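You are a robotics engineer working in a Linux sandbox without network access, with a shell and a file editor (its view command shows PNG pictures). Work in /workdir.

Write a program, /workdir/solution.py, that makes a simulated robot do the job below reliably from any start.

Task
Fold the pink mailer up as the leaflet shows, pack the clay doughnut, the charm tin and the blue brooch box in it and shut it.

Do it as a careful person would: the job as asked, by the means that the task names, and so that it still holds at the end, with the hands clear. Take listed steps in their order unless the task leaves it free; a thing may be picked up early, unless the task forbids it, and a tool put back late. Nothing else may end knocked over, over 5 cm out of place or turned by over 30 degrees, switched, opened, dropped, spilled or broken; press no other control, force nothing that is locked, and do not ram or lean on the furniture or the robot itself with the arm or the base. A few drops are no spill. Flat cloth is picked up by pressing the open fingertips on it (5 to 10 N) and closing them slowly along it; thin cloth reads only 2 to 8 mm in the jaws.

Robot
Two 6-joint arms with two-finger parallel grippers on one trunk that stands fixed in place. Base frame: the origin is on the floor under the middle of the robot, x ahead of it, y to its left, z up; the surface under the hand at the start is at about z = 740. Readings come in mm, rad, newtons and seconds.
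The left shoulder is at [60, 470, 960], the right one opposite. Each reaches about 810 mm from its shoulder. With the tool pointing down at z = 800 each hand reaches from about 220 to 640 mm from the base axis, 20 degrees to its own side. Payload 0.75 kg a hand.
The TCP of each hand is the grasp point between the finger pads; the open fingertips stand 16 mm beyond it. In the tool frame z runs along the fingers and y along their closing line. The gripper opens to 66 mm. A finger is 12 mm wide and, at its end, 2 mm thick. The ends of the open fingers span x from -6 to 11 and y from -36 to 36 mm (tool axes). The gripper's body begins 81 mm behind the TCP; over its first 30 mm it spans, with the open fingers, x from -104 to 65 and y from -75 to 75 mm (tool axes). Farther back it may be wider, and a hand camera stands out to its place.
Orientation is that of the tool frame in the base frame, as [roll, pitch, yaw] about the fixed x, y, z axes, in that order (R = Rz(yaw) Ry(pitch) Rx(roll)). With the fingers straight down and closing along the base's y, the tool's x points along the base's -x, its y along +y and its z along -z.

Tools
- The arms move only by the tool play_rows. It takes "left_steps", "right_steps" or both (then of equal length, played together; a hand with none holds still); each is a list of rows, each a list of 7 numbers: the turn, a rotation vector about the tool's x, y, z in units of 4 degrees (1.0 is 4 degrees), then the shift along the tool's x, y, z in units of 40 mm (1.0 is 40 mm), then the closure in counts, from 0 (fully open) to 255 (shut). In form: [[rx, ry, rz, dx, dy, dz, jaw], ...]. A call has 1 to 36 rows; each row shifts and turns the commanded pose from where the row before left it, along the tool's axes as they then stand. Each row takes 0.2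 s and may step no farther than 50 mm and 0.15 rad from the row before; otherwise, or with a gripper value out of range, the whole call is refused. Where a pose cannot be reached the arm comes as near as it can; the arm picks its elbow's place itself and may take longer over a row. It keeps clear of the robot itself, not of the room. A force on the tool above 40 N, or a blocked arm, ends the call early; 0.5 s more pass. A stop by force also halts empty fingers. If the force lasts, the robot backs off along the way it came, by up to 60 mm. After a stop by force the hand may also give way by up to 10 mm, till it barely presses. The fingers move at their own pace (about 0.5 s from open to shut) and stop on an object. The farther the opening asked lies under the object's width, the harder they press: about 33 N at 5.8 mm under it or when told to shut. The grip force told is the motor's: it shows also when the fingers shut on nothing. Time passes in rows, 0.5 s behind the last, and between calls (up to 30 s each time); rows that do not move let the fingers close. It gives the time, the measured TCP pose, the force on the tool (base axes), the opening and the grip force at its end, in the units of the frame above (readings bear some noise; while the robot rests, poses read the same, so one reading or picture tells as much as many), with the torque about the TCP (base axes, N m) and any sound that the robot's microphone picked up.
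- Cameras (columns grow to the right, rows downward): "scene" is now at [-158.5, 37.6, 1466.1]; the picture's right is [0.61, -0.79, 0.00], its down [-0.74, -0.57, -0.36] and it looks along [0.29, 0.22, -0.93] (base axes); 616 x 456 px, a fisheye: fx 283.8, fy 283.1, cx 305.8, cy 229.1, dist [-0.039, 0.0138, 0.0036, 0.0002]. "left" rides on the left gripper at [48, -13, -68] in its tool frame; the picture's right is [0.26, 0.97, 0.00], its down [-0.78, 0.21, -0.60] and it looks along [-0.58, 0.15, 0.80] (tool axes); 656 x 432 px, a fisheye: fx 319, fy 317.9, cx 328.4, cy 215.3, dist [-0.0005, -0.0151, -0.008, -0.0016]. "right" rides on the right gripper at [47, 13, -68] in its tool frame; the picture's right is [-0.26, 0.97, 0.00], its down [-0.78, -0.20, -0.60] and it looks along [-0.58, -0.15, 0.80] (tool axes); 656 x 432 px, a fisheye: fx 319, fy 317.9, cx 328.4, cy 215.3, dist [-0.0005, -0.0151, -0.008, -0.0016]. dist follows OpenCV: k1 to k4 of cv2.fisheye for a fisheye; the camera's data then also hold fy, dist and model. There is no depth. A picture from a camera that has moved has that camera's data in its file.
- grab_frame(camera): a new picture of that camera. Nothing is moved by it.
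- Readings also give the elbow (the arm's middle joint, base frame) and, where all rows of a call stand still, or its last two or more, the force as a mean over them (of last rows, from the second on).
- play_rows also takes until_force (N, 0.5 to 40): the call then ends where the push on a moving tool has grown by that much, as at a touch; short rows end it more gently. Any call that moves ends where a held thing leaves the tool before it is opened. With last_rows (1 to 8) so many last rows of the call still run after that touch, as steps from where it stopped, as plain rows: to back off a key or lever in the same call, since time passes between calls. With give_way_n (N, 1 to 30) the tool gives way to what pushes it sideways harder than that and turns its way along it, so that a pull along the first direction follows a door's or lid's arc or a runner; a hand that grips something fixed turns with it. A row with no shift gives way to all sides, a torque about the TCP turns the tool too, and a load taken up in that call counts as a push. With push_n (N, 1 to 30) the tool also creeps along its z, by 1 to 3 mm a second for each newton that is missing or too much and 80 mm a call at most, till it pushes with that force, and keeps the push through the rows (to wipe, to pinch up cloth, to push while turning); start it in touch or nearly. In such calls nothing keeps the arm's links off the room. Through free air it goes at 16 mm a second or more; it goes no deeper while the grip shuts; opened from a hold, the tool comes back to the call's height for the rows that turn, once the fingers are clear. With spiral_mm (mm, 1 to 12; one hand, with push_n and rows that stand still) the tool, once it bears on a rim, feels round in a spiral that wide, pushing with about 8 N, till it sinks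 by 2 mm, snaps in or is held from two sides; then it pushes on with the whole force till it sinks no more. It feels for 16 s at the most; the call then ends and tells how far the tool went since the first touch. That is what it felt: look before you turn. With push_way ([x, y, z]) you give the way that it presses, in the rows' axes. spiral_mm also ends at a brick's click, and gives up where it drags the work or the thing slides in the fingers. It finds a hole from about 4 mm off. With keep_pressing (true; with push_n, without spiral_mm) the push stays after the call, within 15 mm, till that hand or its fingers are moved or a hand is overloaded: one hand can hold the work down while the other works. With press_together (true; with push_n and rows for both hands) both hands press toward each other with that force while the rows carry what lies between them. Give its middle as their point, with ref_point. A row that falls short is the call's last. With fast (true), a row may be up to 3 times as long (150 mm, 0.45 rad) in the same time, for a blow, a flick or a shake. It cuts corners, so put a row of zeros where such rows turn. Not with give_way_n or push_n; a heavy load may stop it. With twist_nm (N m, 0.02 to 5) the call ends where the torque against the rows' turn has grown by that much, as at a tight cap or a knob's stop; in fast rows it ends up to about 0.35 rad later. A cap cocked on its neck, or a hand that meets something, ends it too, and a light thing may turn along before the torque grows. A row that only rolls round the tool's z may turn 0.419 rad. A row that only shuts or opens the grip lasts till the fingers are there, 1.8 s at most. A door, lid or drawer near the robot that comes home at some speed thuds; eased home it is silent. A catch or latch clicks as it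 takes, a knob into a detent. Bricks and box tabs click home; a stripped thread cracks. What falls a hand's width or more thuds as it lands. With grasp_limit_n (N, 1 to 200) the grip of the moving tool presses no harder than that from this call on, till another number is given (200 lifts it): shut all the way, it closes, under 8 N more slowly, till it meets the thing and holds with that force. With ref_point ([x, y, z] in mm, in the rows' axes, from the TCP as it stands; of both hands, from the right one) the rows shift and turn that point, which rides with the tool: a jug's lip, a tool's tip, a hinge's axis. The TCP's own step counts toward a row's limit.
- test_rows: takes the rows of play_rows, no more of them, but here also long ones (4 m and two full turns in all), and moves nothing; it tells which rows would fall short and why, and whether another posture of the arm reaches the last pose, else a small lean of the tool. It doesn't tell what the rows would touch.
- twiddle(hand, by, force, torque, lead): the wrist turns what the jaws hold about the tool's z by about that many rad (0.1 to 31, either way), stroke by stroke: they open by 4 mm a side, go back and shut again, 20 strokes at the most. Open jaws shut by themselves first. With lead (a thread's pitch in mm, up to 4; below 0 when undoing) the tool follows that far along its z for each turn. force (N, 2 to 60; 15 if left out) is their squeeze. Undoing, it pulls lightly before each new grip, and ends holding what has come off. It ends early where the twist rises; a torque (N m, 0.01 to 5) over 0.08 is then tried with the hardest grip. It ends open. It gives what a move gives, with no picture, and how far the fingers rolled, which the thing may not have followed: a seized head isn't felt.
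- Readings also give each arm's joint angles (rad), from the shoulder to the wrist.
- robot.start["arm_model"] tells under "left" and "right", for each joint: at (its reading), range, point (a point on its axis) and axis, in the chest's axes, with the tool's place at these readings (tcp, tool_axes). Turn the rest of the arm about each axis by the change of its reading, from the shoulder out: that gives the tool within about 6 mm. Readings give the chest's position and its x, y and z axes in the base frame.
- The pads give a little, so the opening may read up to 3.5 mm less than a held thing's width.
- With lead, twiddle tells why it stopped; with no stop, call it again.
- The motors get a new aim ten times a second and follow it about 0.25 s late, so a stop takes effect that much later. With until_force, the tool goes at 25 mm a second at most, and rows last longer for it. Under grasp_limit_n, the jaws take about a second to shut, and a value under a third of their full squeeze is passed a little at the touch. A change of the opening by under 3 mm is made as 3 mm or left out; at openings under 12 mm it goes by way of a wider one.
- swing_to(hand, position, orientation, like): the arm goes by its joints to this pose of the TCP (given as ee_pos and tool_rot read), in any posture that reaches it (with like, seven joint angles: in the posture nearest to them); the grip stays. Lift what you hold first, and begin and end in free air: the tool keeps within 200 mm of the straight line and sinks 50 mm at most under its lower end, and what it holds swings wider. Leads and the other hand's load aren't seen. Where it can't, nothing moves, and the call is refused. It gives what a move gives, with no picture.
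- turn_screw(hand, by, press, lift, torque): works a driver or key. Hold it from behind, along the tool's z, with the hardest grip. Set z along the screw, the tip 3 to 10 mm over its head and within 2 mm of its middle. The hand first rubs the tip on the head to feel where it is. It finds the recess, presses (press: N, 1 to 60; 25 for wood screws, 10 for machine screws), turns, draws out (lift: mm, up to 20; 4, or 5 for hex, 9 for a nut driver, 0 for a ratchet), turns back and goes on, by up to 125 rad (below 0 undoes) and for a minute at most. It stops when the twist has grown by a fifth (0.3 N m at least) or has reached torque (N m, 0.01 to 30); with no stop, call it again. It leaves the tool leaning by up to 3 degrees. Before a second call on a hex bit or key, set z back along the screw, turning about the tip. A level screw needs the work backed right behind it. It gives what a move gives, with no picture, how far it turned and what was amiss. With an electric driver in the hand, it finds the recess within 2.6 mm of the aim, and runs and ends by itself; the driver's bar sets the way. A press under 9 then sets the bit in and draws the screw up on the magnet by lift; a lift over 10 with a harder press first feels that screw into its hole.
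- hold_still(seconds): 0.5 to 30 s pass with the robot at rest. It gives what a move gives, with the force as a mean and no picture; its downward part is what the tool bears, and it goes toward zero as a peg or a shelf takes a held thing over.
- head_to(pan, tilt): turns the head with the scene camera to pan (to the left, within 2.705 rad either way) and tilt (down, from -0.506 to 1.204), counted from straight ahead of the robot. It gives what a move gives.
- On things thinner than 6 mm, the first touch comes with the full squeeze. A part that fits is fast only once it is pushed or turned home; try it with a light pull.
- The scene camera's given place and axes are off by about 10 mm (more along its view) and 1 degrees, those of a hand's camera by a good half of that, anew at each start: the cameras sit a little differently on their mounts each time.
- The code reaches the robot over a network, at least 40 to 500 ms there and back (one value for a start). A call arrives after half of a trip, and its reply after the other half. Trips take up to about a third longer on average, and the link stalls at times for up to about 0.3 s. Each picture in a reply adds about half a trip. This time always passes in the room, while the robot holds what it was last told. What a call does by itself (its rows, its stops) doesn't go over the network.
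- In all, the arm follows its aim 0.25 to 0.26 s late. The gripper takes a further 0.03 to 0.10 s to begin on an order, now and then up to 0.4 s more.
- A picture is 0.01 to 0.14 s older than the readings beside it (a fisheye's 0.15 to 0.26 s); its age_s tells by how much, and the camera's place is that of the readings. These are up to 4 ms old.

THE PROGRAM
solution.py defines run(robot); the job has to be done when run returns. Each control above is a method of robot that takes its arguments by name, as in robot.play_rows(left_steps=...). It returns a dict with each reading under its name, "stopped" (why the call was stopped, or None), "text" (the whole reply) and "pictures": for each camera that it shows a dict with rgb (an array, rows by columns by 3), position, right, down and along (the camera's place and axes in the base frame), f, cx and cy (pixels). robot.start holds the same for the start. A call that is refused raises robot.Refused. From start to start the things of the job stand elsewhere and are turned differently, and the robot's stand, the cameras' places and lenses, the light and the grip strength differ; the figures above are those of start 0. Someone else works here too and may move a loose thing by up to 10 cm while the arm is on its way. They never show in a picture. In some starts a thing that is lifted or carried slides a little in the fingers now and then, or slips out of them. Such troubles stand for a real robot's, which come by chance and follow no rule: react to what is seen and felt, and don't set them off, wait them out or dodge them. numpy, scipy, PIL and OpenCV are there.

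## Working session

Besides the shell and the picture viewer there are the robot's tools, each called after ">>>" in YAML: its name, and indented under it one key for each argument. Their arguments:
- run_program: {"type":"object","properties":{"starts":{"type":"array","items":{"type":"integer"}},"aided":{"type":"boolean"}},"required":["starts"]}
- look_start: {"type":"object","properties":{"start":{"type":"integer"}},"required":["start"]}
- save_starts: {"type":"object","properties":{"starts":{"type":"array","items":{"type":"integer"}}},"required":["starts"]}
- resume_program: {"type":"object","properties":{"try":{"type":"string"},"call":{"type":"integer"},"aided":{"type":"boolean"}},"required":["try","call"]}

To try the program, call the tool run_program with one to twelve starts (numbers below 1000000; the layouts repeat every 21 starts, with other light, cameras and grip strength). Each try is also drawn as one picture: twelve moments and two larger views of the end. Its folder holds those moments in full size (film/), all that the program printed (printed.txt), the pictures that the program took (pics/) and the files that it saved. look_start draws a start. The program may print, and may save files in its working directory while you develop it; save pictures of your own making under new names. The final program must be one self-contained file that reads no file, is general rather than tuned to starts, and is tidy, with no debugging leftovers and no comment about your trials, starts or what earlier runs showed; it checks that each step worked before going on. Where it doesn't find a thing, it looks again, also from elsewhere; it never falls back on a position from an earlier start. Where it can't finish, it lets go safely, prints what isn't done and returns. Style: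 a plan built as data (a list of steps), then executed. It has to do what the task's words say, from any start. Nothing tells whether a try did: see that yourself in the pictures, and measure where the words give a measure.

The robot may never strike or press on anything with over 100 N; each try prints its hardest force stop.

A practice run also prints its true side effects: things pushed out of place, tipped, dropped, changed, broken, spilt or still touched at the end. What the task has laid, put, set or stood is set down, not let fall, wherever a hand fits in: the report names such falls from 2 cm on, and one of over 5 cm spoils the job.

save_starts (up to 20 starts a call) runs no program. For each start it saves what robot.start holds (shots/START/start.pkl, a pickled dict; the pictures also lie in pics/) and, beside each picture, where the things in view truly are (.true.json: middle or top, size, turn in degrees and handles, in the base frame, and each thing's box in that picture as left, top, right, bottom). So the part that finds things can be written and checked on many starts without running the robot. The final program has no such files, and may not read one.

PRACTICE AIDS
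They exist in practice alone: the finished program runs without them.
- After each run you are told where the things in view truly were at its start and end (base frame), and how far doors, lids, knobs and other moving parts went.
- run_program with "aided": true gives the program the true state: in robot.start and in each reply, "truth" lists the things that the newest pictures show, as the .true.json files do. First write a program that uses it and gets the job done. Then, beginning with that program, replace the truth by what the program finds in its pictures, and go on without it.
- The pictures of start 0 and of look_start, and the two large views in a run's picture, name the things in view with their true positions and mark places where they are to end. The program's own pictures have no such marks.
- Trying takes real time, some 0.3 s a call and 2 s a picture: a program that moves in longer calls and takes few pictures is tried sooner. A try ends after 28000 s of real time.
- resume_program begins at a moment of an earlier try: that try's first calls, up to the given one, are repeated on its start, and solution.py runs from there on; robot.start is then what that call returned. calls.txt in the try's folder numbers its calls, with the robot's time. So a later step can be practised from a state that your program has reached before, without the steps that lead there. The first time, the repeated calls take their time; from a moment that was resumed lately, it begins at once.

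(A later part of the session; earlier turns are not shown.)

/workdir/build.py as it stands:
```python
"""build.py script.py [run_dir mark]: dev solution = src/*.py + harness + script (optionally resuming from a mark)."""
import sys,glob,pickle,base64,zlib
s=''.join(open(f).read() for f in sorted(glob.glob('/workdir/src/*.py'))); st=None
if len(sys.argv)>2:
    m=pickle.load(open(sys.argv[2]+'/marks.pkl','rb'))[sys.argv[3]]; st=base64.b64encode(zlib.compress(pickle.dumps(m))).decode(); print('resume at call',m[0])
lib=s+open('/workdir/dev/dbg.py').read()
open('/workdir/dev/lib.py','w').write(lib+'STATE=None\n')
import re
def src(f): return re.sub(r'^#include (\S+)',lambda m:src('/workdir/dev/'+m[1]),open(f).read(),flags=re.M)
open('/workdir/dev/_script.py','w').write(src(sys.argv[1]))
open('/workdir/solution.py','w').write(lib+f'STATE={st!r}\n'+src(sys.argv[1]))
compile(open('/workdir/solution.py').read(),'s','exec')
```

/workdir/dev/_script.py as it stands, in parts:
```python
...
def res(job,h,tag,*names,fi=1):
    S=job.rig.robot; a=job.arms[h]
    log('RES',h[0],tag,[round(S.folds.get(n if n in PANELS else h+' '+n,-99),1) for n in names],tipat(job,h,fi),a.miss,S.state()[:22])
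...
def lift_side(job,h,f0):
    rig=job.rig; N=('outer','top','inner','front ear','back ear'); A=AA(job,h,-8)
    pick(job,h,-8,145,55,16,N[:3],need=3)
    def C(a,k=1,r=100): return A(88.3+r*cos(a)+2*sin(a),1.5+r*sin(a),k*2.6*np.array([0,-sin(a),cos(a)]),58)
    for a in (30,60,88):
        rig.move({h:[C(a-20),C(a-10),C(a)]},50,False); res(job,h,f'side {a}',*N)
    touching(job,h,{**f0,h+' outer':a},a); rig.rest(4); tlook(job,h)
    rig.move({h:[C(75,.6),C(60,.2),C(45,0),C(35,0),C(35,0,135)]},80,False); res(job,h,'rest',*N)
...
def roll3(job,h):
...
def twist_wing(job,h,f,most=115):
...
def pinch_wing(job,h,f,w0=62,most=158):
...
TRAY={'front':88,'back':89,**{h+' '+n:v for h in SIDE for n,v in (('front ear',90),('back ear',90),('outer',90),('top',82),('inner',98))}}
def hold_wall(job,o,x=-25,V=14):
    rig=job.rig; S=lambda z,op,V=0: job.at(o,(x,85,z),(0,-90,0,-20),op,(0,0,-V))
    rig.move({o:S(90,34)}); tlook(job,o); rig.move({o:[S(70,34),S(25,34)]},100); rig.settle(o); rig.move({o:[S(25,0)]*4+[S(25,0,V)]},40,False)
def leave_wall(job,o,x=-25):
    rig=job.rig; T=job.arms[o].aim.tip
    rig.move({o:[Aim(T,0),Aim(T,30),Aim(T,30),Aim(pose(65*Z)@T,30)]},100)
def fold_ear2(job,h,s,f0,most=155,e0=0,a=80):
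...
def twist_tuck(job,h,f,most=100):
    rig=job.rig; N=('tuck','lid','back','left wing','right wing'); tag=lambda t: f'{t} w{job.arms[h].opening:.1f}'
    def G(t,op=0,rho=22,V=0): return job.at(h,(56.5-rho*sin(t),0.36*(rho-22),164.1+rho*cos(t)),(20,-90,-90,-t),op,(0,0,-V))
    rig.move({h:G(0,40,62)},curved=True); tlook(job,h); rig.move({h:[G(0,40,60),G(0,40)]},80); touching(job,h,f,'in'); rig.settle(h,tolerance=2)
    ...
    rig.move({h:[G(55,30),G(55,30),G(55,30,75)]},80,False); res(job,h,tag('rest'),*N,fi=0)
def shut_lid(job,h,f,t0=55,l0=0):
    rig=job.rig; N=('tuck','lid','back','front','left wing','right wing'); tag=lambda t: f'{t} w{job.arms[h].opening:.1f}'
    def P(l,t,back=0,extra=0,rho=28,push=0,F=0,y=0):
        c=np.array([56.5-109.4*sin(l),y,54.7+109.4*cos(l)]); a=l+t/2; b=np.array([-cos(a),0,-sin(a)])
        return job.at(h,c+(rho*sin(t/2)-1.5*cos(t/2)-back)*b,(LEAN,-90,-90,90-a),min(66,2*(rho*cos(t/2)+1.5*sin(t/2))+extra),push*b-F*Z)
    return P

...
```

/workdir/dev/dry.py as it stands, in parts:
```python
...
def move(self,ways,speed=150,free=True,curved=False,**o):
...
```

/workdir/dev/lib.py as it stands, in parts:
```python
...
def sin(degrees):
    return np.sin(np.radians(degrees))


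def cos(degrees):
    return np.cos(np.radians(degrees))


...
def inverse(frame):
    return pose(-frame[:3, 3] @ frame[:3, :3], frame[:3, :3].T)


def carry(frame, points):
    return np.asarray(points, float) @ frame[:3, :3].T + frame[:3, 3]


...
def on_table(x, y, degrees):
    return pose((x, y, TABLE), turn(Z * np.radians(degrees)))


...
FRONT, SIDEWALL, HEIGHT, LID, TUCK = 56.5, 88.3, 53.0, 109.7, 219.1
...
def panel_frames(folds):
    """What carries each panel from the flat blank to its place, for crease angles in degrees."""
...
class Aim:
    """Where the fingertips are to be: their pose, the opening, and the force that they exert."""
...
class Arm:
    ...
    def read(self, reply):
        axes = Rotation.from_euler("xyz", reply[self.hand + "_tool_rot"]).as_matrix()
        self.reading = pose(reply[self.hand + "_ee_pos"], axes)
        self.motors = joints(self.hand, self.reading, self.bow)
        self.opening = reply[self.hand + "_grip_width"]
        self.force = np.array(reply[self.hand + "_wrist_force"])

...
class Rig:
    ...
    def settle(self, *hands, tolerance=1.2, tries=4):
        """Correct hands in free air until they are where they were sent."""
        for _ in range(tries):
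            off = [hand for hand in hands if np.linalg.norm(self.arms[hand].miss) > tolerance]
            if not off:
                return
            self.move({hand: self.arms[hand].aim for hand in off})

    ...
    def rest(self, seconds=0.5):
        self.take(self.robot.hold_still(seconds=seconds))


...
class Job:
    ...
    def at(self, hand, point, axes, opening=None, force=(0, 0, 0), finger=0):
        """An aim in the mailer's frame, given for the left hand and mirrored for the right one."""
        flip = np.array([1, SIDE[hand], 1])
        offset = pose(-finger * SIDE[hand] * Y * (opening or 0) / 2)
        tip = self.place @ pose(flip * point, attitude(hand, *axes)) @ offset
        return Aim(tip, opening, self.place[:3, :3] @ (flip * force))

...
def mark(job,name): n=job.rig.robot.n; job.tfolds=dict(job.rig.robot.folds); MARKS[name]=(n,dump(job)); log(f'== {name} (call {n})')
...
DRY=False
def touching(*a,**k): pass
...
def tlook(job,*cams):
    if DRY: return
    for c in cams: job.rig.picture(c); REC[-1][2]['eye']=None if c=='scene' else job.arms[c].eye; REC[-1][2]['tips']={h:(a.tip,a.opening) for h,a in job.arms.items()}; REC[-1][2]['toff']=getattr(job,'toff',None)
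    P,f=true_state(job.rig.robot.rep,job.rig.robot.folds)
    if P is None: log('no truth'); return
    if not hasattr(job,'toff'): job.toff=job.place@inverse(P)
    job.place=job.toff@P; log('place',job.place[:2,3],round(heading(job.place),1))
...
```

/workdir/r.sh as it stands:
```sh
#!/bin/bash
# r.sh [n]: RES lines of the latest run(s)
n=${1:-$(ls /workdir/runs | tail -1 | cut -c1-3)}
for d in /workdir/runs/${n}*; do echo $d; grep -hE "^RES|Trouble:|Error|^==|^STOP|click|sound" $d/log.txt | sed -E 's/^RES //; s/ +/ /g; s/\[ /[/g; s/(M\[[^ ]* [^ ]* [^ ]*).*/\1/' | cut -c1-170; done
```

```bash
cd /workdir; python3 - <<'E'
s=open('dev/h6.py').read()
s=s[:s.index('def shut_lid')]
s=s.replace("(20,-90,-90,-t)","(25,-90,-90,-t)").replace("0.36*(rho-22)","0.47*(rho-22)")
s+='''def shift(job,o,goal):
    T=goal@inverse(job.place)@job.arms[o].aim.tip; job.place=goal
    job.rig.move({o:[Aim(job.arms[o].aim.tip,force=-2*Z),Aim(T,force=-2*Z),Aim(T,force=-14*Z)]},60,False)
def shut_lid(job,h,f,t0=55,t1=110):
    rig=job.rig; N=('tuck','lid','back','front','left wing','right wing'); tag=lambda t: f'{t} w{job.arms[h].opening:.1f}'
    def P(l,t,back=0,extra=0,rho=26,push=0,F=0):
        c=np.array([56.5-109.4*sin(l),0,54.7+109.4*cos(l)]); a=l+t/2; b=np.array([-cos(a),0,-sin(a)])
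        return job.at(h,c+(rho*sin(t/2)-1.5*cos(t/2)-back)*b,(np.interp(l,(0,50),(42,20)),-90,-90,90-a),min(66,2*(rho*cos(t/2)+1.5*sin(t/2))+extra),push*b-F*np.array([cos(l),0,sin(l)]))
    rig.move({h:P(10,t0,60)}); tlook(job,h); rig.move({h:P(0,t0,16)}); rig.settle(h,tolerance=2); touching(job,h,{**f,'tuck':t0},'near')
    rig.move({h:P(0,t0,3,F=1)},30,False); res(job,h,tag('touch'),*N,fi=0)
    for l in (15,30,45):
        rig.move({h:[P(l-d,t0,2,F=2.5) for d in (7,0)]},40,False); res(job,h,tag(f'lid {l}'),*N,fi=0)
    for l,t in ((48,75),(52,95),(56,t1),(62,t1),(68,t1),(73,t1)):
        rig.move({h:[P(l,t,1,F=2.5)]*2},30,False); res(job,h,tag(f'lid {l} {t}'),*N,fi=0)
    touching(job,h,{**f,'tuck':t,'lid':l},'in'); mark(job,'entered')
    def L(l,op,up=0,F=0,r=83,pitch=-30):
        return job.at(h,(56.5-r*sin(l)+(2+up)*cos(l),0,54.7+r*cos(l)+(2+up)*sin(l)),(20,-90,-90,pitch),op,-F*Z,1)
    rig.move({h:[L(73,44,F=3,pitch=-38),L(73,56,F=3,pitch=-34),L(73,66,F=3,pitch=-10),L(73,66,F=3,pitch=10)]},30,False); res(job,h,tag('let go'),*N)
    for l,F in ((80,6),(86,8),(90,8),(91,12)):
        rig.move({h:L(l,66,F=F,pitch=10)},30,False); res(job,h,tag(f'push {l}'),*N)
    rig.rest(8); res(job,h,'+8',*N); rig.move({h:L(90,66,80,pitch=10)},60,False); res(job,h,'off',*N)
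    for k in range(2): rig.rest(20); res(job,h,'+20',*N)
    tlook(job,h,'scene')
'''
open('dev/h6.py','w').write(s)
E
cat > dev/s23.py <<'E'
#include h6.py
def script(job):
    rig=job.rig; h,o='right','left'; f=dict(TRAY); g={k:v for k,v in f.items() if 'right' not in k}
    hold_wall(job,o); g.update({'right front ear':70,'right back ear':70})
    fold_ear2(job,h,1,g,160,45,88); g['right back ear']=95; fold_ear2(job,h,-1,g,152,45,88); mark(job,'ears')
    lift_side(job,h,{}); mark(job,'lifted'); roll3(job,h); mark(job,'tray')
    assert DRY or rig.robot.folds['right inner']>85
    rig.move({h:job.at(h,(-30,170,150),(20,-90,-45))}); shift(job,o,on_table(345,-20,0))
    twist_wing(job,h,f); pinch_wing(job,h,f); f['right wing']=92
    leave_wall(job,o); rig.move({o:job.at(o,(-30,190,170),(20,-90,-45)),h:[job.at(h,(60,170,170),(20,-100,-90)),job.at(h,(-30,170,130),(10,-90,0,-20))]}); h,o=o,h
    hold_wall(job,o); shift(job,o,on_table(365,50,0))
    twist_wing(job,h,f); pinch_wing(job,h,f); f['left wing']=92
    leave_wall(job,o); rig.move({o:job.at(o,(-30,200,130),(30,-90,-90)),h:job.at(h,(60,120,240),(20,-100,-100))}); mark(job,'wings')
    twist_tuck(job,h,f,96); tlook(job,'right','scene'); mark(job,'tuck')
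    shut_lid(job,h,f,53)
E
python3 build.py dev/s23.py runs/041_start13 left; python3 dev/dry.py dev/_script.py runs/041_start13 left | tail -12
```

```text
resume at call 282
   115.0 l Lw/tip+:-1 Lw/tip-:-2
   near l 
   touch l lid/tip+:-1 tuck/tip+:3 Lw/tip-:-1
   158.0 l lid/tip+:-1 tuck/tip+:2 tuck/fin+:3 Lw/tip-:1
   in l 
   32.0 l tuck/tip+:-4 tuck/tip-:1
   64.0 l tuck/tip+:-3 tuck/tip-:-0
   96.0 l tuck/tip+:-2 tuck/tip-:-1
shut_lid:280 {'llee': -1}
shut_lid:280 {'llee': 5}
   near l 
   in l lid/tip+:-1 tuck/tip-:1
```

```bash
cd /workdir; sed -i 's/(0,50),(42,20)/(0,50),(47,20)/; s/P(10,t0,60)/P(16,t0,50)/' dev/h6.py; python3 build.py dev/s23.py runs/041_start13 left; python3 dev/dry.py dev/_script.py runs/041_start13 left | tail -4
```

```text
resume at call 282
   96.0 l tuck/tip+:-2 tuck/tip-:-1
shut_lid:280 {'llee': 6}
   near l 
   in l lid/tip+:-1 tuck/tip-:1
```

>>> resume_program:
  try: "041_start13"
  call: 282
  aided: true

```text
start 13: the program ran to its end; ended at 757 s after 120 calls; force stops 0; side effects: none; picture: runs/043_start13/film.png
truly, at the start (base frame, mm): pink mailer middle [334.0, 77.0, 741.0], turned -100.0 degrees; clay doughnut middle [431.0, -231.0, 749.0], turned 68.0 degrees; pink mailer inside top [338.0, 76.0, 743.0], turned -100.0 degrees; charm tin middle [610.0, -134.0, 750.0], turned -156.0 degrees; blue brooch box middle [458.0, 366.0, 750.0], turned 113.0 degrees; pink mailer left outer wall middle [354.0, 190.0, 741.0], turned to -0.0 degrees (shut 90.0, open 0.0); pink mailer left front ear middle [272.0, 198.0, 741.0], turned to -0.0 degrees (shut 90.0, open 0.0); pink mailer right inner wall middle [305.0, -95.0, 741.0], turned to 0.0 degrees (shut 90.0, open 0.0); pink mailer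 right wall top middle [310.0, -66.0, 741.0], turned to 0.0 degrees (shut 90.0, open 0.0); pink mailer left wall top middle [359.0, 219.0, 741.0], turned to 0.0 degrees (shut 90.0, open 0.0); pink mailer right outer wall middle [315.0, -37.0, 741.0], turned to -0.0 degrees (shut 90.0, open 0.0); pink mailer right back ear middle [396.0, -45.0, 741.0], turned to 0.0 degrees (shut 90.0, open 0.0); pink mailer front wall middle [253.0, 91.0, 741.0], turned to 0.0 degrees (shut 90.0, open 0.0); pink mailer left inner wall middle [364.0, 248.0, 741.0], turned to 0.0 degrees (shut 90.0, open 0.0); pink mailer left back ear middle [433.0, 171.0, 741.0], turned to 0.0 degrees (shut 90.0, open 0.0); pink mailer back wall middle [416.0, 63.0, 741.0], turned to -0.0 degrees (shut 90.0, open 0.0)
truly, at the end (base frame, mm): pink mailer middle [371.0, 49.0, 741.0], turned -89.0 degrees; clay doughnut middle [439.0, -244.0, 749.0], turned 69.0 degrees; pink mailer inside top [375.0, 49.0, 743.0], turned -89.0 degrees; charm tin middle [610.0, -134.0, 750.0], turned -156.0 degrees; blue brooch box middle [458.0, 366.0, 750.0], turned 113.0 degrees; pink mailer tuck flap middle [406.0, 50.0, 918.0], turned to 51.3 degrees (shut 90.0, open 0.0); pink mailer left lid wing middle [405.0, 126.0, 850.0], turned to 94.2 degrees (shut 90.0, open 0.0); pink mailer lid middle [426.0, 51.0, 849.0], turned to 1.0 degrees (shut 90.0, open 0.0); pink mailer right lid wing middle [408.0, -25.0, 850.0], turned to 94.4 degrees (shut 90.0, open 0.0); pink mailer right wall top middle [373.0, -36.0, 795.0], turned to 82.1 degrees (shut 90.0, open 0.0); pink mailer left wall top middle [369.0, 134.0, 795.0], turned to 81.9 degrees (shut 90.0, open 0.0); pink mailer right outer wall middle [373.0,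 -39.0, 768.0], turned to 89.5 degrees (shut 90.0, open 0.0); pink mailer right inner wall middle [372.0, -32.0, 769.0], turned to 97.1 degrees (shut 90.0, open 0.0); pink mailer right back ear middle [404.0, -35.0, 767.0], turned to 89.5 degrees (shut 90.0, open 0.0); pink mailer left inner wall middle [369.0, 131.0, 769.0], turned to 97.2 degrees (shut 90.0, open 0.0); pink mailer front wall middle [314.0, 48.0, 768.0], turned to 89.6 degrees (shut 90.0, open 0.0)
truly, parts that move: pink mailer left outer wall turns from 90 (shut) to 0 (open) degrees: -0 at the start, -0 to 90.4 on the way, 89.5 at the end; pink mailer left front ear turns from 90 (shut) to 0 (open) degrees: -0 at the start, -0 to 90 on the way, 89.5 at the end; pink mailer right inner wall turns from 90 (shut) to 0 (open) degrees: 0 at the start, 0 to 110.9 on the way, 97.1 at the end; pink mailer right wall top turns from 90 (shut) to 0 (open) degrees: 0 at the start, 0 to 98.5 on the way, 82.1 at the end; pink mailer left wall top turns from 90 (shut) to 0 (open) degrees: 0 at the start, 0 to 82.5 on the way, 81.9 at the end; pink mailer right outer wall turns from 90 (shut) to 0 (open) degrees: -0 at the start, -0 to 90.4 on the way, 89.5 at the end; pink mailer right back ear turns from 90 (shut) to 0 (open) degrees: 0 at the start, 0 to 161.2 on the way, 89.5 at the end; pink mailer front wall turns from 90 (shut) to 0 (open) degrees: 0 at the start, 0 to 89.6 on the way, 89.6 at the end
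```

```bash
cd /workdir; ./r.sh | cut -c1-130
```

```text
/workdir/runs/043_start13
r ear [89.2, 160.6] [39.4 53.1 24.9] [1.3 -1.6 0.9] M[386, 6, 742]a0
r +6 [89.2, 161.2] [40.8 52.7 24.8] [2.7 -1.2 0.8] M[387, 7, 742]a0
r back [89.2, 95.7] [19.4 85.3 15.1] [1.1 0.9 1.1] M[387, 7, 742]a0
r rest [89.2, 95.7] [12.4 148.4 59.8] [0.4 1.6 -0.2] M[387, 7, 742]a0
r ear [88.4, 167.4] [-36.3 51.8 25. ] [-2.7 2.7 1. ] M[386, 7, 741]a0
r +6 [88.4, 168.4] [-37.4 50. 24.8] [-3.8 4.4 0.8] M[386, 7, 741]a0
r back [88.4, 100.2] [-20.1 86.1 14.6] [-1.8 0. 0.6] M[385, 7, 742]a0
r rest [88.4, 100.1] [-13.1 150.5 61.4] [-1.1 -0.5 1.4] M[385, 7, 742]a0
== ears (call 302)
r top16 y0 198.4 z0 2.6 [5.0, 4.4, 3.9] [-7.6 197.1 17.6] [0.2 -1. 0.3] M[386, 7, 742]a0
r out [0.9, 1.1, 1.2] [-9. 208.2 8.5] [-0.9 -0.8 1.6] M[386, 7, 741]a0
r in [1.1, 1.1, 1.2] [-9.5 197.3 2.4] [-1.7 0.2 0. ] M[386, 7, 741]a0
r UP [5.6, 3.7, 3.2] [-8.5 184.2 11.7] [-0.8 3.1 0.4] M[386, 8, 742]a0
r side 30 [23.2, 7.3, 6.2, 100.1, 95.6] [-9.4 173.1 54.4] [-1.6 2.6 3.1] M[386, 8, 743]a0t1
r side 60 [54.6, 7.2, 6.1, 100.1, 95.6] [-12.5 135.7 91.5] [-4.7 4.2 3.5] M[386, 8, 743]a0t1
r side 88 [83.5, 7.2, 6.1, 100.1, 95.6] [-14.4 89.5 103.6] [-6.5 4.1 2.3] M[386, 8, 742]a0t1
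r rest [84.3, 1.4, 1.4, 100.1, 95.6] [-8.5 200.5 78.9] [-0.5 -0.6 0.1] M[386, 8, 742]a0
== lifted (call 318)
r up w65.6 [88.9, 3.7, 3.0, 100.1, 95.6, 88.4, 89.2] [-8.9 88.1 102.1] [-5. 2.8 0.6] M[386, 8, 742]a0
r rolled w44.5 [89.8, 98.5, 41.7, 94.1, 93.8, 89.5, 89.2] [-8.7 55.1 25.4] [-4.8 -2.4 -3.2] M[386, 8, 741]a0
r down w35.7 [89.4, 98.4, 50.7, 92.6, 92.4, 89.5, 89.2] [-6.5 91.7 15.2] [-3.6 0.6 0.2] M[386, 8, 741]a0
r shut w8.2 [90.0, 69.2, 110.9, 89.6, 89.6, 89.5, 89.2] [-3.9 83.6 16.2] [-0.9 0.7 1.2] M[388, 10, 742]a1
r ease w8.8 [90.0, 69.2, 110.9, 89.6, 89.6, 89.5, 89.2] [-4.1 83.6 16.4] [-1.1 0.7 1.4] M[388, 10, 742]a1
r slide w9.2 [89.7, 79.6, 100.8, 89.5, 89.5, 89.5, 89.2] [-7. 84.4 9.6] [-4. -0.1 -3.4] M[388, 10, 741]a1
327 t608 R[-9.5 -84.7 5.9] miss[-6.5 -0.4 -5.1] F[4 7 11] w9.2 M[387, 9, 741]a0
r slide w9.2 [89.6, 80.2, 100.2, 89.5, 89.5, 89.5, 89.2] [-9.5 84.7 5.9] [-6.5 -0.4 -5.1] M[387, 9, 741]a0
r slide w9.2 [89.6, 80.2, 100.2, 89.5, 89.5, 89.5, 89.2] [-9.4 84.7 5.7] [-6.4 -0.4 -3.3] M[387, 9, 741]a0
r open w23.8 [89.5, 80.3, 98.8, 89.5, 89.5, 89.5, 89.2] [-5.5 97.5 75. ] [-2.4 -1.2 -0. ] M[387, 9, 741]a0
r pressed w0.0 [89.5, 81.7, 97.4, 89.5, 89.5, 89.5, 89.2] [0.8 84.5 79.3] [0.8 -1.5 -0.7] M[387, 9, 741]a0
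== tray (call 335)
r grip w2.0 [-0.0, 0.3, -0.0] [57.4 101.4 127.2] [0.9 -0.4 1.2] M[354, -17, 741]a1
r twist 38 w2.0 [37.9, 0.3, -0.0] [42.2 96.6 126.8] [0.6 -0.8 0.8] M[354, -17, 742]a1
r twist 77 w2.0 [77.0, 0.5, -0.0] [33.4 82.8 127. ] [0.3 -0.3 1. ] M[354, -17, 741]a1
r twist 115 w2.0 [114.5, 0.1, -0.0] [34.8 66.9 127. ] [0.1 -0. 1. ] M[354, -17, 741]a1
r rest w29.9 [64.7, 0.3, -0.0] [4.5 98.9 187.5] [-0.1 1.2 -0.3] M[354, -17, 741]a1
r touch w54.4 [67.9, 1.9, -0.0] [46.5 68.9 121.2] [-0.9 2.3 1.2] M[354, -17, 742]a1
r pinch 88 w46.6 [91.9, 3.0, -0.0] [43.4 63.4 122.3] [-1.7 2.5 2.3] M[354, -17, 742]a1
r pinch 111 w35.4 [115.7, 1.8, -0.0] [44.7 59.3 121.1] [-0.3 0.9 1.1] M[354, -17, 742]a1
r pinch 135 w26.9 [135.1, -0.5, -0.0] [46.7 54.4 121.2] [-0.7 0.9 1.2] M[354, -17, 742]a1
r pinch 158 w12.9 [162.8, -0.4, -0.0] [51.6 49.7 121. ] [-0. 2.1 1. ] M[353, -18, 742]a1
r +6 w13.9 [161.2, 0.2, -0.0] [50.3 48.7 121.2] [-1.4 3.1 1.2] M[353, -18, 742]a1
r rest w62.2 [94.7, -1.5, -0.0] [68.6 89.6 161. ] [-0.9 -0.1 1. ] M[353, -18, 742]a1
l grip w2.0 [0.3, -0.3, -0.0] [56.8 101.7 125. ] [0.3 0.7 -1. ] M[370, 46, 742]a0
l twist 38 w2.0 [37.7, -0.1, -0.0] [42.6 96.6 125.6] [1. 0.8 -0.4] M[370, 46, 742]a0
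l twist 77 w2.0 [76.8, 0.2, -0.0] [33.7 83.5 125.6] [0.5 0.9 -0.4] M[369, 46, 741]a0
l twist 115 w2.0 [114.6, 0.3, -0.0] [35.8 67.8 126.4] [1. 0.9 0.4] M[370, 46, 742]a0
l rest w29.9 [64.7, 0.2, -0.0] [6.1 99.7 186.4] [1.6 -0.5 -1.5] M[370, 46, 741]a0
l touch w54.1 [68.4, 1.8, -0.0] [47. 70.2 121.3] [-0.3 -1. 1.3] M[370, 46, 742]a0
l pinch 88 w47.3 [91.7, 3.3, -0.0] [43.9 64.5 121.3] [-1.1 -1.4 1.3] M[370, 46, 742]a0
l pinch 111 w38.1 [114.1, 2.5, -0.0] [45.7 60.6 121.1] [0.6 0.4 1.1] M[370, 46, 742]a0
l pinch 135 w26.5 [134.7, 0.3, -0.0] [46.9 56.6 120.5] [-0.6 1.4 0.5] M[369, 46, 742]a0
l pinch 158 w16.3 [156.2, -1.2, -0.0] [51.7 52.6 120.3] [0.1 0.8 0.3] M[369, 47, 742]a0
l +6 w13.9 [160.1, 0.5, -0.0] [50.6 51.9 121. ] [-1. 0.1 1. ] M[369, 47, 742]a0
l rest w62.2 [94.2, -1.5, -0.0] [69.5 89.2 162. ] [0. -0.3 2. ] M[369, 47, 741]a0
== wings (call 388)
l grip w2.0 [-0.3, 0.3, 90.2, 94.2, 94.4] [56.6 -1. 186.2] [0.1 -1. 0.1] M[369, 47, 742]a0
l twist 32 w2.0 [24.6, 4.7, 90.2, 94.2, 94.4] [38.9 -1.2 183.4] [-5.9 -1.1 0.6] M[370, 47, 742]a0
l twist 64 w2.0 [60.4, 5.7, 90.2, 94.2, 94.4] [33.4 -2.4 174. ] [-3.3 -2.3 0.2] M[371, 46, 744]a1t2
l twist 96 w2.0 [93.3, 5.7, 90.2, 94.2, 94.4] [32.6 -3. 162.1] [-2. -2.9 0.3] M[371, 47, 744]a1t3
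l rest w29.9 [51.3, 1.0, 90.2, 94.2, 94.4] [-6.3 28.1 204.4] [-1.4 3.2 -2.7] M[371, 49, 741]a1
== tuck (call 400)
<run_path>.Trouble: a pose was out of reach
== end (call 402)
```

```bash
cd /workdir; grep "^401" runs/043_start13/log.txt | cut -c1-700
```

```text
401 t756 L[  6.2  19.  203.6] miss[-49.8  18.1  16.9] F[-2  3  1] w47.9 M[371, 49, 741]a1 front=90 lid=1 tuck=51 Lw=94 Lt=82 Li=97 Rbe=90 Rw=94 Ro=90 Rt=82 Ri=97 left hand out of reach, approached as far as the arm can: row 4 (row 4: the arm can't take that pose from this posture; short by 11.0 mm and 0.087 rad) 
```

```bash
cd /workdir; sed -i 's/(0,50),(47,20)/(0,50),(28,20)/; s/rig.move({h:P(16,t0,50)})/rig.move({h:job.at(h,(20,60,240),(20,-90,-90),66)}); rig.move({h:P(5,t0,50)},curved=True)/' dev/h6.py
cat > dev/s24.py <<'E'
#include h6.py
def script(job):
    rig=job.rig; h,o='left','right'; f=dict(TRAY); f.update({'left wing':94,'right wing':94,'tuck':52})
    rig.move({h:[job.at(h,(-40,150,200),(20,-90,-45,-20)),job.at(h,(-40,150,120),(10,-90,0,-20))]})
    hold_wall(job,h); touching(job,h,f); shift(job,h,on_table(360,110,0)); leave_wall(job,h); rig.move({h:job.at(h,(-50,110,200),(10,-90,-30,-10))})
    shut_lid(job,h,f,52)
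E
python3 build.py dev/s24.py runs/043_start13 tuck; python3 dev/dry.py dev/_script.py runs/043_start13 tuck
```

```text
resume at call 400
    l tuck/block:-7 Lfe/tip+:-1 Lfe/tip-:-1 Lo/tip+:-4 Lo/tip-:2 Lt/tip+:-2 Lt/tip-:-3 Li/tip+:2 Li/tip-:-4
shut_lid:280 {'llee': -6}
shut_lid:280 {'llee': -1}
   near l 
   in l lid/tip+:-1 tuck/tip-:1
```

```bash
cd /workdir; python3 - <<'E'
s=open('dev/h6.py').read()
a=s.index("    rig.move({h:job.at(h,(20,60,240)"); b=s.index("    for l,t in ((48,75)")
s=s[:a]+'''    def B(l,off=3.5,r=97,F=0): return job.at(h,(56.5-r*sin(l)+off*cos(l),0,54.7+r*cos(l)+off*sin(l)),(22,-90,-90,0),0,-F*np.array([cos(l),0,sin(l)]))
    rig.move({h:job.at(h,(-5,25,220),(22,-90,-90,-10),0)}); tlook(job,h); rig.move({h:[B(0,10,150),B(0,20)]}); touching(job,h,{**f,'tuck':t0},'behind')
    for l in (20,40,60,75):
        rig.move({h:[B(l-10,F=2.5),B(l,F=2.5)]},50,False); res(job,h,tag(f'bow {l}'),*N,fi=0)
    rig.rest(2); rig.move({h:[B(55,F=1),B(35),B(25,10),B(25,15,130)]},80,False); res(job,h,tag('rest'),*N,fi=0)
    rig.move({h:P(34,t0,40)}); tlook(job,h); rig.move({h:P(34,t0,5)}); rig.settle(h,tolerance=2); touching(job,h,{**f,'tuck':t0,'lid':40},'near')
    for l in (40,47):
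        rig.move({h:P(l,t0,2,F=1)},40,False); res(job,h,tag(f'lid {l}'),*N,fi=0)
'''+s[b:]
s=s.replace("np.interp(l,(0,50),(28,20))","22")
open('dev/h6.py','w').write(s)
E
cat > dev/s24.py <<'E'
#include h6.py
def script(job):
    rig=job.rig; h,o='left','right'; f=dict(TRAY); f.update({'left wing':94,'right wing':94,'tuck':52})
    shut_lid(job,h,f,52)
E
python3 build.py dev/s24.py runs/043_start13 tuck; python3 dev/dry.py dev/_script.py runs/043_start13 tuck
```

```text
resume at call 400
   behind l 
   near l 
   in l lid/tip+:-1 tuck/tip-:1
```

>>> resume_program:
  try: "043_start13"
  call: 400
  aided: true

```text
start 13: the program ran to its end; ended at 786 s after 22 calls; force stops 0; side effects: mailer lid is still touched; mailer flap is still touched; picture: runs/044_start13/film.png
truly, at the start (base frame, mm): pink mailer middle [334.0, 77.0, 741.0], turned -100.0 degrees; clay doughnut middle [431.0, -231.0, 749.0], turned 68.0 degrees; pink mailer inside top [338.0, 76.0, 743.0], turned -100.0 degrees; charm tin middle [610.0, -134.0, 750.0], turned -156.0 degrees; blue brooch box middle [458.0, 366.0, 750.0], turned 113.0 degrees; pink mailer left outer wall middle [354.0, 190.0, 741.0], turned to -0.0 degrees (shut 90.0, open 0.0); pink mailer left front ear middle [272.0, 198.0, 741.0], turned to -0.0 degrees (shut 90.0, open 0.0); pink mailer right inner wall middle [305.0, -95.0, 741.0], turned to 0.0 degrees (shut 90.0, open 0.0); pink mailer right wall top middle [310.0, -66.0, 741.0], turned to 0.0 degrees (shut 90.0, open 0.0); pink mailer left wall top middle [359.0, 219.0, 741.0], turned to 0.0 degrees (shut 90.0, open 0.0); pink mailer right outer wall middle [315.0, -37.0, 741.0], turned to -0.0 degrees (shut 90.0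, open 0.0); pink mailer right back ear middle [396.0, -45.0, 741.0], turned to 0.0 degrees (shut 90.0, open 0.0); pink mailer front wall middle [253.0, 91.0, 741.0], turned to 0.0 degrees (shut 90.0, open 0.0); pink mailer left inner wall middle [364.0, 248.0, 741.0], turned to 0.0 degrees (shut 90.0, open 0.0); pink mailer left back ear middle [433.0, 171.0, 741.0], turned to 0.0 degrees (shut 90.0, open 0.0); pink mailer back wall middle [416.0, 63.0, 741.0], turned to -0.0 degrees (shut 90.0, open 0.0)
truly, at the end (base frame, mm): pink mailer middle [269.0, 45.0, 742.0], turned -82.0 degrees; clay doughnut middle [439.0, -244.0, 749.0], turned 69.0 degrees; charm tin middle [610.0, -134.0, 750.0], turned -156.0 degrees; blue brooch box middle [458.0, 366.0, 750.0], turned 113.0 degrees; pink mailer tuck flap middle [198.0, 35.0, 825.0], turned to -26.8 degrees (shut 90.0, open 0.0); pink mailer lid middle [270.0, 45.0, 803.0], turned to 79.8 degrees (shut 90.0, open 0.0); pink mailer front wall middle [213.0, 37.0, 768.0], turned to 89.6 degrees (shut 90.0, open 0.0); pink mailer left lid wing middle [254.0, 120.0, 784.0], turned to 94.0 degrees (shut 90.0, open 0.0); pink mailer right lid wing middle [277.0, -30.0, 784.0], turned to 94.4 degrees (shut 90.0, open 0.0); pink mailer left wall top middle [256.0, 130.0, 795.0], turned to 81.9 degrees (shut 90.0, open 0.0); pink mailer right wall top middle [281.0, -39.0, 795.0], turned to 82.1 degrees (shut 90.0, open 0.0); pink mailer left inner wall middle [257.0, 126.0, 769.0], turned to 97.2 degrees (shut 90.0, open 0.0); pink mailer left outer wall middle [256.0, 133.0, 768.0], turned to 89.5 degrees (shut 90.0, open 0.0); pink mailer right outer wall middle [282.0, -42.0, 768.0], turned to 89.5 degrees (shut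 90.0, open 0.0); pink mailer back wall middle [324.0, 53.0, 768.0], turned to 91.4 degrees (shut 90.0, open 0.0); pink mailer left back ear middle [287.0, 134.0, 766.0], turned to 89.5 degrees (shut 90.0, open 0.0)
truly, parts that move: pink mailer left outer wall turns from 90 (shut) to 0 (open) degrees: -0 at the start, -0 to 90.4 on the way, 89.5 at the end; pink mailer left front ear turns from 90 (shut) to 0 (open) degrees: -0 at the start, -0 to 90 on the way, 89.5 at the end; pink mailer right inner wall turns from 90 (shut) to 0 (open) degrees: 0 at the start, 0 to 110.9 on the way, 97.1 at the end; pink mailer right wall top turns from 90 (shut) to 0 (open) degrees: 0 at the start, 0 to 98.5 on the way, 82.1 at the end; pink mailer left wall top turns from 90 (shut) to 0 (open) degrees: 0 at the start, 0 to 82.5 on the way, 81.9 at the end; pink mailer right outer wall turns from 90 (shut) to 0 (open) degrees: -0 at the start, -0 to 90.4 on the way, 89.5 at the end; pink mailer right back ear turns from 90 (shut) to 0 (open) degrees: 0 at the start, 0 to 161.2 on the way, 89.5 at the end; pink mailer front wall turns from 90 (shut) to 0 (open) degrees: 0 at the start, 0 to 89.6 on the way, 89.6 at the end
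```

```bash
cd /workdir; ./r.sh | cut -c1-150
```

```text
/workdir/runs/044_start13
l bow 20 w0.0 [51.1, 0.6, 91.3, 89.6, 94.1, 94.4] [13.8 -5. 143.7] [-12.7 -5.3 -3.3] M[305, 42, 741]a8
l bow 40 w0.0 [51.0, 3.2, 91.3, 89.6, 94.1, 94.4] [-13.1 -1. 127.9] [-9.9 -1.2 -3.4] M[294, 41, 742]a9
l bow 60 w0.0 [58.4, 7.0, 91.4, 89.6, 94.1, 94.4] [-31.2 0.7 103.7] [-5.4 0.6 -2.5] M[276, 39, 741]a10
l bow 75 w0.0 [75.9, 12.6, 91.4, 89.6, 94.1, 94.4] [-38.8 -0.8 84.8] [-2.5 -0.9 1.6] M[275, 38, 741]a9
l rest w0.0 [51.3, 1.5, 91.3, 89.6, 94.1, 94.4] [15.6 0.3 179. ] [0.5 0.3 0.1] M[269, 39, 741]a10
l lid 40 w48.6 [51.9, 39.6, 91.5, 89.6, 94.0, 94.4] [-22.2 1. 132.1] [-5.1 0.1 0.9] M[247, 40, 742]a10
l lid 47 w48.6 [51.9, 48.7, 91.5, 89.6, 94.0, 94.4] [-33.7 0.7 120.9] [-7.8 -0.7 -0.7] M[247, 40, 741]a10
l lid 48 75 w42.8 [51.6, 57.6, 91.4, 89.6, 94.0, 94.4] [-39.6 2. 112. ] [-13.8 -0.5 -2.3] M[253, 42, 741]a10
l lid 52 95 w36.7 [24.0, 66.4, 91.4, 89.6, 94.0, 94.4] [-37.3 1. 104.4] [-10.4 -0.9 -0.7] M[266, 43, 741]a9
l lid 56 110 w32.6 [-4.6, 74.4, 91.4, 89.6, 94.0, 94.4] [-37.2 0.3 96. ] [-9.9 -1.4 -1.7] M[271, 44, 742]a9
l lid 62 110 w32.3 [-25.3, 79.4, 91.4, 89.6, 94.0, 94.4] [-36.9 1.8 86.7] [-5.9 0.7 -2. ] M[270, 44, 741]a9
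<run_path>.Trouble: a pose was out of reach
== end (call 422)
```

```bash
cd /workdir; python3 - <<'E'
s=open('dev/h6.py').read()
a=s.index("    def B(l,off=3.5"); b=s.index("    touching(job,h,{**f,'tuck':t,'lid':l},'in')")
s=s[:a]+'''    def Q(l,t,pitch,op,V=0,up=0,rho=26):
        p=carry(panel_frames({'back':90,'lid':l,'tuck':t})['tuck'],(TUCK+rho,0,0)); return job.at(h,p+(2+up)*Z,(22,-90,-90,pitch),op,-V*Z,-1)
    rig.move({h:Q(0,t0,-15,50,up=40)}); tlook(job,h); rig.move({h:Q(0,t0,-5,50,up=12)}); rig.settle(h); touching(job,h,{**f,'tuck':t0},'above')
    for a in ((0,t0,-5,50,1),(2,72,-5,50,7),(10,76,-3,50,7),(20,72,0,50,5),(32,68,4,50,4),(42,64,8,50,3.5),(49,62,10,48,3.5)):
        rig.move({h:Q(*a)},30,False); res(job,h,tag(f'bow {a[:2]}'),*N,fi=-1)
    for l,t in ((51,78),(54,95),(57,t1),(62,t1),(68,t1),(73,t1)):
        rig.move({h:[P(l,t,1,F=3)]*2},30,False); res(job,h,tag(f'lid {l} {t}'),*N,fi=0)
'''+s[b:]
s=s.replace("push*b-F*np.array([cos(l),0,sin(l)])","push*b-F*Z")
open('dev/h6.py','w').write(s)
E
python3 build.py dev/s24.py runs/043_start13 tuck; python3 dev/dry.py dev/_script.py runs/043_start13 tuck
```

```text
resume at call 400
   above l 
   in l lid/tip+:-1 tuck/tip-:1
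```

>>> resume_program:
  try: "043_start13"
  call: 400
  aided: true

```text
start 13: the program ran to its end; ended at 837 s after 28 calls; force stops 0; side effects: none; picture: runs/045_start13/film.png
truly, at the start (base frame, mm): pink mailer middle [334.0, 77.0, 741.0], turned -100.0 degrees; clay doughnut middle [431.0, -231.0, 749.0], turned 68.0 degrees; pink mailer inside top [338.0, 76.0, 743.0], turned -100.0 degrees; charm tin middle [610.0, -134.0, 750.0], turned -156.0 degrees; blue brooch box middle [458.0, 366.0, 750.0], turned 113.0 degrees; pink mailer left outer wall middle [354.0, 190.0, 741.0], turned to -0.0 degrees (shut 90.0, open 0.0); pink mailer left front ear middle [272.0, 198.0, 741.0], turned to -0.0 degrees (shut 90.0, open 0.0); pink mailer right inner wall middle [305.0, -95.0, 741.0], turned to 0.0 degrees (shut 90.0, open 0.0); pink mailer right wall top middle [310.0, -66.0, 741.0], turned to 0.0 degrees (shut 90.0, open 0.0); pink mailer left wall top middle [359.0, 219.0, 741.0], turned to 0.0 degrees (shut 90.0, open 0.0); pink mailer right outer wall middle [315.0, -37.0, 741.0], turned to -0.0 degrees (shut 90.0, open 0.0); pink mailer right back ear middle [396.0, -45.0, 741.0], turned to 0.0 degrees (shut 90.0, open 0.0); pink mailer front wall middle [253.0, 91.0, 741.0], turned to 0.0 degrees (shut 90.0, open 0.0); pink mailer left inner wall middle [364.0, 248.0, 741.0], turned to 0.0 degrees (shut 90.0, open 0.0); pink mailer left back ear middle [433.0, 171.0, 741.0], turned to 0.0 degrees (shut 90.0, open 0.0); pink mailer back wall middle [416.0, 63.0, 741.0], turned to -0.0 degrees (shut 90.0, open 0.0)
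truly, at the end (base frame, mm): pink mailer middle [377.0, 51.0, 741.0], turned -87.0 degrees; clay doughnut middle [439.0, -244.0, 749.0], turned 69.0 degrees; charm tin middle [610.0, -134.0, 750.0], turned -156.0 degrees; blue brooch box middle [458.0, 366.0, 750.0], turned 113.0 degrees; pink mailer tuck flap middle [320.0, 48.0, 863.0], turned to 16.2 degrees (shut 90.0, open 0.0); pink mailer lid middle [387.0, 52.0, 825.0], turned to 54.7 degrees (shut 90.0, open 0.0); pink mailer left lid wing middle [371.0, 127.0, 810.0], turned to 94.1 degrees (shut 90.0, open 0.0); pink mailer right lid wing middle [379.0, -24.0, 810.0], turned to 94.4 degrees (shut 90.0, open 0.0); pink mailer front wall middle [320.0, 48.0, 768.0], turned to 89.9 degrees (shut 90.0, open 0.0); pink mailer left wall top middle [373.0, 136.0, 795.0], turned to 81.9 degrees (shut 90.0, open 0.0); pink mailer right wall top middle [381.0, -34.0, 795.0], turned to 82.1 degrees (shut 90.0, open 0.0); pink mailer left front ear middle [341.0, 135.0, 767.0], turned to 89.5 degrees (shut 90.0, open 0.0); pink mailer left inner wall middle [373.0, 132.0, 769.0], turned to 97.2 degrees (shut 90.0, open 0.0); pink mailer left outer wall middle [372.0, 140.0, 768.0], turned to 89.5 degrees (shut 90.0, open 0.0); pink mailer right outer wall middle [381.0, -37.0, 768.0], turned to 89.5 degrees (shut 90.0, open 0.0); pink mailer back wall middle [433.0, 54.0, 768.0], turned to 91.1 degrees (shut 90.0, open 0.0)
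truly, parts that move: pink mailer left outer wall turns from 90 (shut) to 0 (open) degrees: -0 at the start, -0 to 89.5 on the way, 89.5 at the end; pink mailer left front ear turns from 90 (shut) to 0 (open) degrees: -0 at the start, -0 to 89.5 on the way, 89.5 at the end; pink mailer right inner wall turns from 90 (shut) to 0 (open) degrees: 0 at the start, 0 to 97.1 on the way, 97.1 at the end; pink mailer right wall top turns from 90 (shut) to 0 (open) degrees: 0 at the start, 0 to 82.1 on the way, 82.1 at the end; pink mailer left wall top turns from 90 (shut) to 0 (open) degrees: 0 at the start, 0 to 81.9 on the way, 81.9 at the end; pink mailer right outer wall turns from 90 (shut) to 0 (open) degrees: -0 at the start, -0 to 89.5 on the way, 89.5 at the end; pink mailer right back ear turns from 90 (shut) to 0 (open) degrees: 0 at the start, 0 to 0 on the way, 0 at the end; pink mailer front wall turns from 90 (shut) to 0 (open) degrees: 0 at the start, 0 to 90.1 on the way, 89.9 at the end
```

```bash
cd /workdir; ./r.sh | cut -c1-150
```

```text
/workdir/runs/045_start13
l bow (0, 52) w50.0 [52.3, 2.6, 90.2, 89.6, 94.2, 94.4] [36.4 1.5 181.6] [-0.6 1.5 -1.8] M[371, 49, 741]a1
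l bow (2, 72) w50.0 [74.8, 7.8, 90.4, 89.6, 94.2, 94.4] [23. 1.8 170. ] [-5.1 1.6 -5.1] M[371, 49, 741]a1
l bow (10, 76) w50.0 [78.4, 13.7, 91.4, 89.6, 94.2, 94.4] [8.5 1.7 163.5] [-3.2 1.7 -4.6] M[371, 49, 741]a1
l bow (20, 72) w50.0 [74.9, 22.0, 91.5, 89.6, 94.2, 94.4] [-6.3 1.5 156.9] [0.6 1.6 -3.3] M[371, 49, 741]a1
l bow (32, 68) w50.0 [66.6, 35.8, 91.5, 89.6, 94.2, 94.4] [-28.6 1.1 141.8] [-1.3 1.1 -4.9] M[371, 49, 741]a1
l bow (42, 64) w50.0 [65.4, 44.6, 91.5, 89.6, 94.1, 94.4] [-43.2 1.6 127. ] [-1.2 1.6 -5.6] M[371, 49, 741]a1
l bow (49, 62) w47.3 [63.2, 49.6, 91.5, 89.6, 94.1, 94.4] [-50.8 1.8 117.9] [0. 1.9 -2.8] M[372, 49, 741]a1
l lid 51 78 w42.5 [61.5, 56.6, 91.4, 89.6, 94.1, 94.4] [-31.3 1.2 107.3] [-2.8 1.1 -2. ] M[373, 48, 741]a2
l lid 54 95 w37.4 [61.9, 62.2, 91.4, 89.6, 94.1, 94.4] [-32.4 1.4 99.2] [-3.9 1.3 -3. ] M[380, 48, 741]a1
l lid 57 110 w32.6 [62.1, 66.3, 91.4, 89.6, 94.1, 94.4] [-30.7 2.5 91.8] [-2.8 2.4 -4.4] M[390, 49, 741]a0
l lid 62 110 w32.6 [60.3, 70.7, 91.4, 89.6, 94.1, 94.4] [-33. 3.9 83. ] [-1.8 3.9 -5.8] M[392, 50, 741]a0
l lid 68 110 w32.6 [58.5, 75.3, 91.4, 89.6, 94.1, 94.4] [-35.1 3.9 74.2] [-0.8 3.9 -5.2] M[394, 50, 741]a0
l lid 73 110 w32.6 [57.8, 79.2, 91.4, 89.6, 94.1, 94.4] [-36.6 3.3 66.3] [-0.5 3.3 -5.1] M[395, 50, 741]a0
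== entered (call 417)
l let go w65.6 [51.2, 78.2, 91.4, 89.6, 94.1, 94.4] [-20.7 3.6 76.9] [1.5 3.6 -3.8] M[390, 50, 741]a0
l push 80 w65.6 [49.4, 85.3, 91.4, 89.6, 94.1, 94.4] [-24.7 4.2 65. ] [0.2 4.2 -5.9] M[388, 51, 742]a0
l push 86 w64.6 [29.8, 86.8, 91.4, 90.0, 94.1, 94.4] [-23.9 4. 62.1] [2.2 3.8 -0.3] M[388, 51, 741]a0
l push 90 w64.3 [24.9, 87.1, 91.4, 90.1, 94.1, 94.4] [-23.4 3.6 61.6] [3. 3.4 5. ] M[388, 51, 741]a0
l push 91 w64.3 [13.7, 87.9, 91.4, 90.1, 94.1, 94.4] [-22.6 2.7 61.1] [3.8 2.5 5.8] M[389, 50, 741]a0
l +8 [0.7, 88.5, 91.4, 89.9, 94.1, 94.4] [-22.2 2.5 60.1] [4.3 2.4 4.8] M[389, 50, 741]a0
l off [16.2, 54.7, 91.4, 89.9, 94.1, 94.4] [-26.4 0.4 136. ] [0.1 0.6 -0.8] M[377, 51, 741]a3
l +20 [16.2, 54.7, 91.4, 89.9, 94.1, 94.4] [-25.6 -1.2 141.6] [0.9 -1.1 4.7] M[377, 51, 741]a3
l +20 [16.2, 54.7, 91.4, 89.9, 94.1, 94.4] [-25.5 -1.9 144.1] [1. -1.7 7.1] M[377, 51, 741]a3
== end (call 428)
```

```bash
cd /workdir; python3 - <<'E'
s=open('dev/h6.py').read()
a=s.index("    def Q(l,t,pitch"); b=s.index("    touching(job,h,{**f,'tuck':t,'lid':l},'in')")
s=s[:a]+'''    def Q(l,t,pitch,op,V=0,up=0,rho=26):
        p=carry(panel_frames({'back':90,'lid':l,'tuck':t})['tuck'],(TUCK+rho,0,0)); return job.at(h,p+(2.5+up)*Z,(32,-90,-90,pitch),op,(V/7,0,-V),-1)
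    rig.move({h:Q(0,t0,-15,56,up=40)}); tlook(job,h); rig.move({h:Q(0,t0,5,56,up=12)}); rig.settle(h); touching(job,h,{**f,'tuck':t0},'above')
    for a in ((0,t0,5,56,1),(2,72,18,56,5),(4,95,35,54,9),(4,95,36,44,9)):
        rig.move({h:Q(*a)},30,False); res(job,h,tag(f'bow {a[:2]}'),*N,fi=-1)
    for l,t,V in ((5,98,9),(7,t1,7),(15,t1,6),(25,t1,4.5),(35,t1,3.5),(45,t1,3),(55,t1,2),(62,t1,2),(68,t1,2),(73,t1,2)):
        rig.move({h:[P(l,t,1,F=V)]*2},30,False); res(job,h,tag(f'lid {l} {t}'),*N,fi=0)
'''+s[b:]
s=s.replace("(22,-90,-90,90-a)","(np.interp(l,(10,50),(32,20)),-90,-90,90-a)")
open('dev/h6.py','w').write(s)
E
python3 build.py dev/s24.py runs/043_start13 tuck; python3 dev/dry.py dev/_script.py runs/043_start13 tuck
```

```text
resume at call 400
   above l tuck/tip-:4
   in l lid/tip+:-1 tuck/tip-:1
```

>>> resume_program:
  try: "043_start13"
  call: 400
  aided: true

```text
start 13: the program ran to its end; ended at 837 s after 28 calls; force stops 0; side effects: none; picture: runs/046_start13/film.png
truly, at the start (base frame, mm): pink mailer middle [334.0, 77.0, 741.0], turned -100.0 degrees; clay doughnut middle [431.0, -231.0, 749.0], turned 68.0 degrees; pink mailer inside top [338.0, 76.0, 743.0], turned -100.0 degrees; charm tin middle [610.0, -134.0, 750.0], turned -156.0 degrees; blue brooch box middle [458.0, 366.0, 750.0], turned 113.0 degrees; pink mailer left outer wall middle [354.0, 190.0, 741.0], turned to -0.0 degrees (shut 90.0, open 0.0); pink mailer left front ear middle [272.0, 198.0, 741.0], turned to -0.0 degrees (shut 90.0, open 0.0); pink mailer right inner wall middle [305.0, -95.0, 741.0], turned to 0.0 degrees (shut 90.0, open 0.0); pink mailer right wall top middle [310.0, -66.0, 741.0], turned to 0.0 degrees (shut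 90.0, open 0.0); pink mailer left wall top middle [359.0, 219.0, 741.0], turned to 0.0 degrees (shut 90.0, open 0.0); pink mailer right outer wall middle [315.0, -37.0, 741.0], turned to -0.0 degrees (shut 90.0, open 0.0); pink mailer right back ear middle [396.0, -45.0, 741.0], turned to 0.0 degrees (shut 90.0, open 0.0); pink mailer front wall middle [253.0, 91.0, 741.0], turned to 0.0 degrees (shut 90.0, open 0.0); pink mailer left inner wall middle [364.0, 248.0, 741.0], turned to 0.0 degrees (shut 90.0, open 0.0); pink mailer left back ear middle [433.0, 171.0, 741.0], turned to 0.0 degrees (shut 90.0, open 0.0); pink mailer back wall middle [416.0, 63.0, 741.0], turned to -0.0 degrees (shut 90.0, open 0.0)
truly, at the end (base frame, mm): pink mailer middle [362.0, 56.0, 741.0], turned -88.0 degrees; clay doughnut middle [439.0, -244.0, 749.0], turned 69.0 degrees; pink mailer inside top [366.0, 56.0, 743.0], turned -88.0 degrees; charm tin middle [610.0, -134.0, 750.0], turned -156.0 degrees; blue brooch box middle [458.0, 366.0, 750.0], turned 113.0 degrees; pink mailer lid middle [362.0, 56.0, 792.0], turned to 91.5 degrees (shut 90.0, open 0.0); pink mailer front wall middle [305.0, 54.0, 768.0], turned to 89.4 degrees (shut 90.0, open 0.0); pink mailer tuck flap middle [308.0, 54.0, 767.0], turned to 88.0 degrees (shut 90.0, open 0.0); pink mailer right wall top middle [365.0, -29.0, 795.0], turned to 82.1 degrees (shut 90.0, open 0.0); pink mailer left wall top middle [359.0, 141.0, 795.0], turned to 81.9 degrees (shut 90.0, open 0.0); pink mailer left lid wing middle [359.0, 131.0, 773.0], turned to 94.1 degrees (shut 90.0, open 0.0); pink mailer right inner wall middle [365.0, -26.0, 769.0], turned to 97.1 degrees (shut 90.0, open 0.0); pink mailer left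 front ear middle [327.0, 140.0, 767.0], turned to 89.5 degrees (shut 90.0, open 0.0); pink mailer right outer wall middle [365.0, -33.0, 768.0], turned to 89.5 degrees (shut 90.0, open 0.0); pink mailer left inner wall middle [359.0, 137.0, 769.0], turned to 97.2 degrees (shut 90.0, open 0.0); pink mailer back wall middle [418.0, 58.0, 768.0], turned to 90.9 degrees (shut 90.0, open 0.0)
truly, parts that move: pink mailer left outer wall turns from 90 (shut) to 0 (open) degrees: -0 at the start, -0 to -0 on the way, -0 at the end; pink mailer left front ear turns from 90 (shut) to 0 (open) degrees: -0 at the start, -0 to 89.5 on the way, 89.5 at the end; pink mailer right inner wall turns from 90 (shut) to 0 (open) degrees: 0 at the start, 0 to 97.1 on the way, 97.1 at the end; pink mailer right wall top turns from 90 (shut) to 0 (open) degrees: 0 at the start, 0 to 82.1 on the way, 82.1 at the end; pink mailer left wall top turns from 90 (shut) to 0 (open) degrees: 0 at the start, 0 to 81.9 on the way, 81.9 at the end; pink mailer right outer wall turns from 90 (shut) to 0 (open) degrees: -0 at the start, -0 to 89.5 on the way, 89.5 at the end; pink mailer right back ear turns from 90 (shut) to 0 (open) degrees: 0 at the start, 0 to 0 on the way, 0 at the end; pink mailer front wall turns from 90 (shut) to 0 (open) degrees: 0 at the start, 0 to 89.6 on the way, 89.4 at the end
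```

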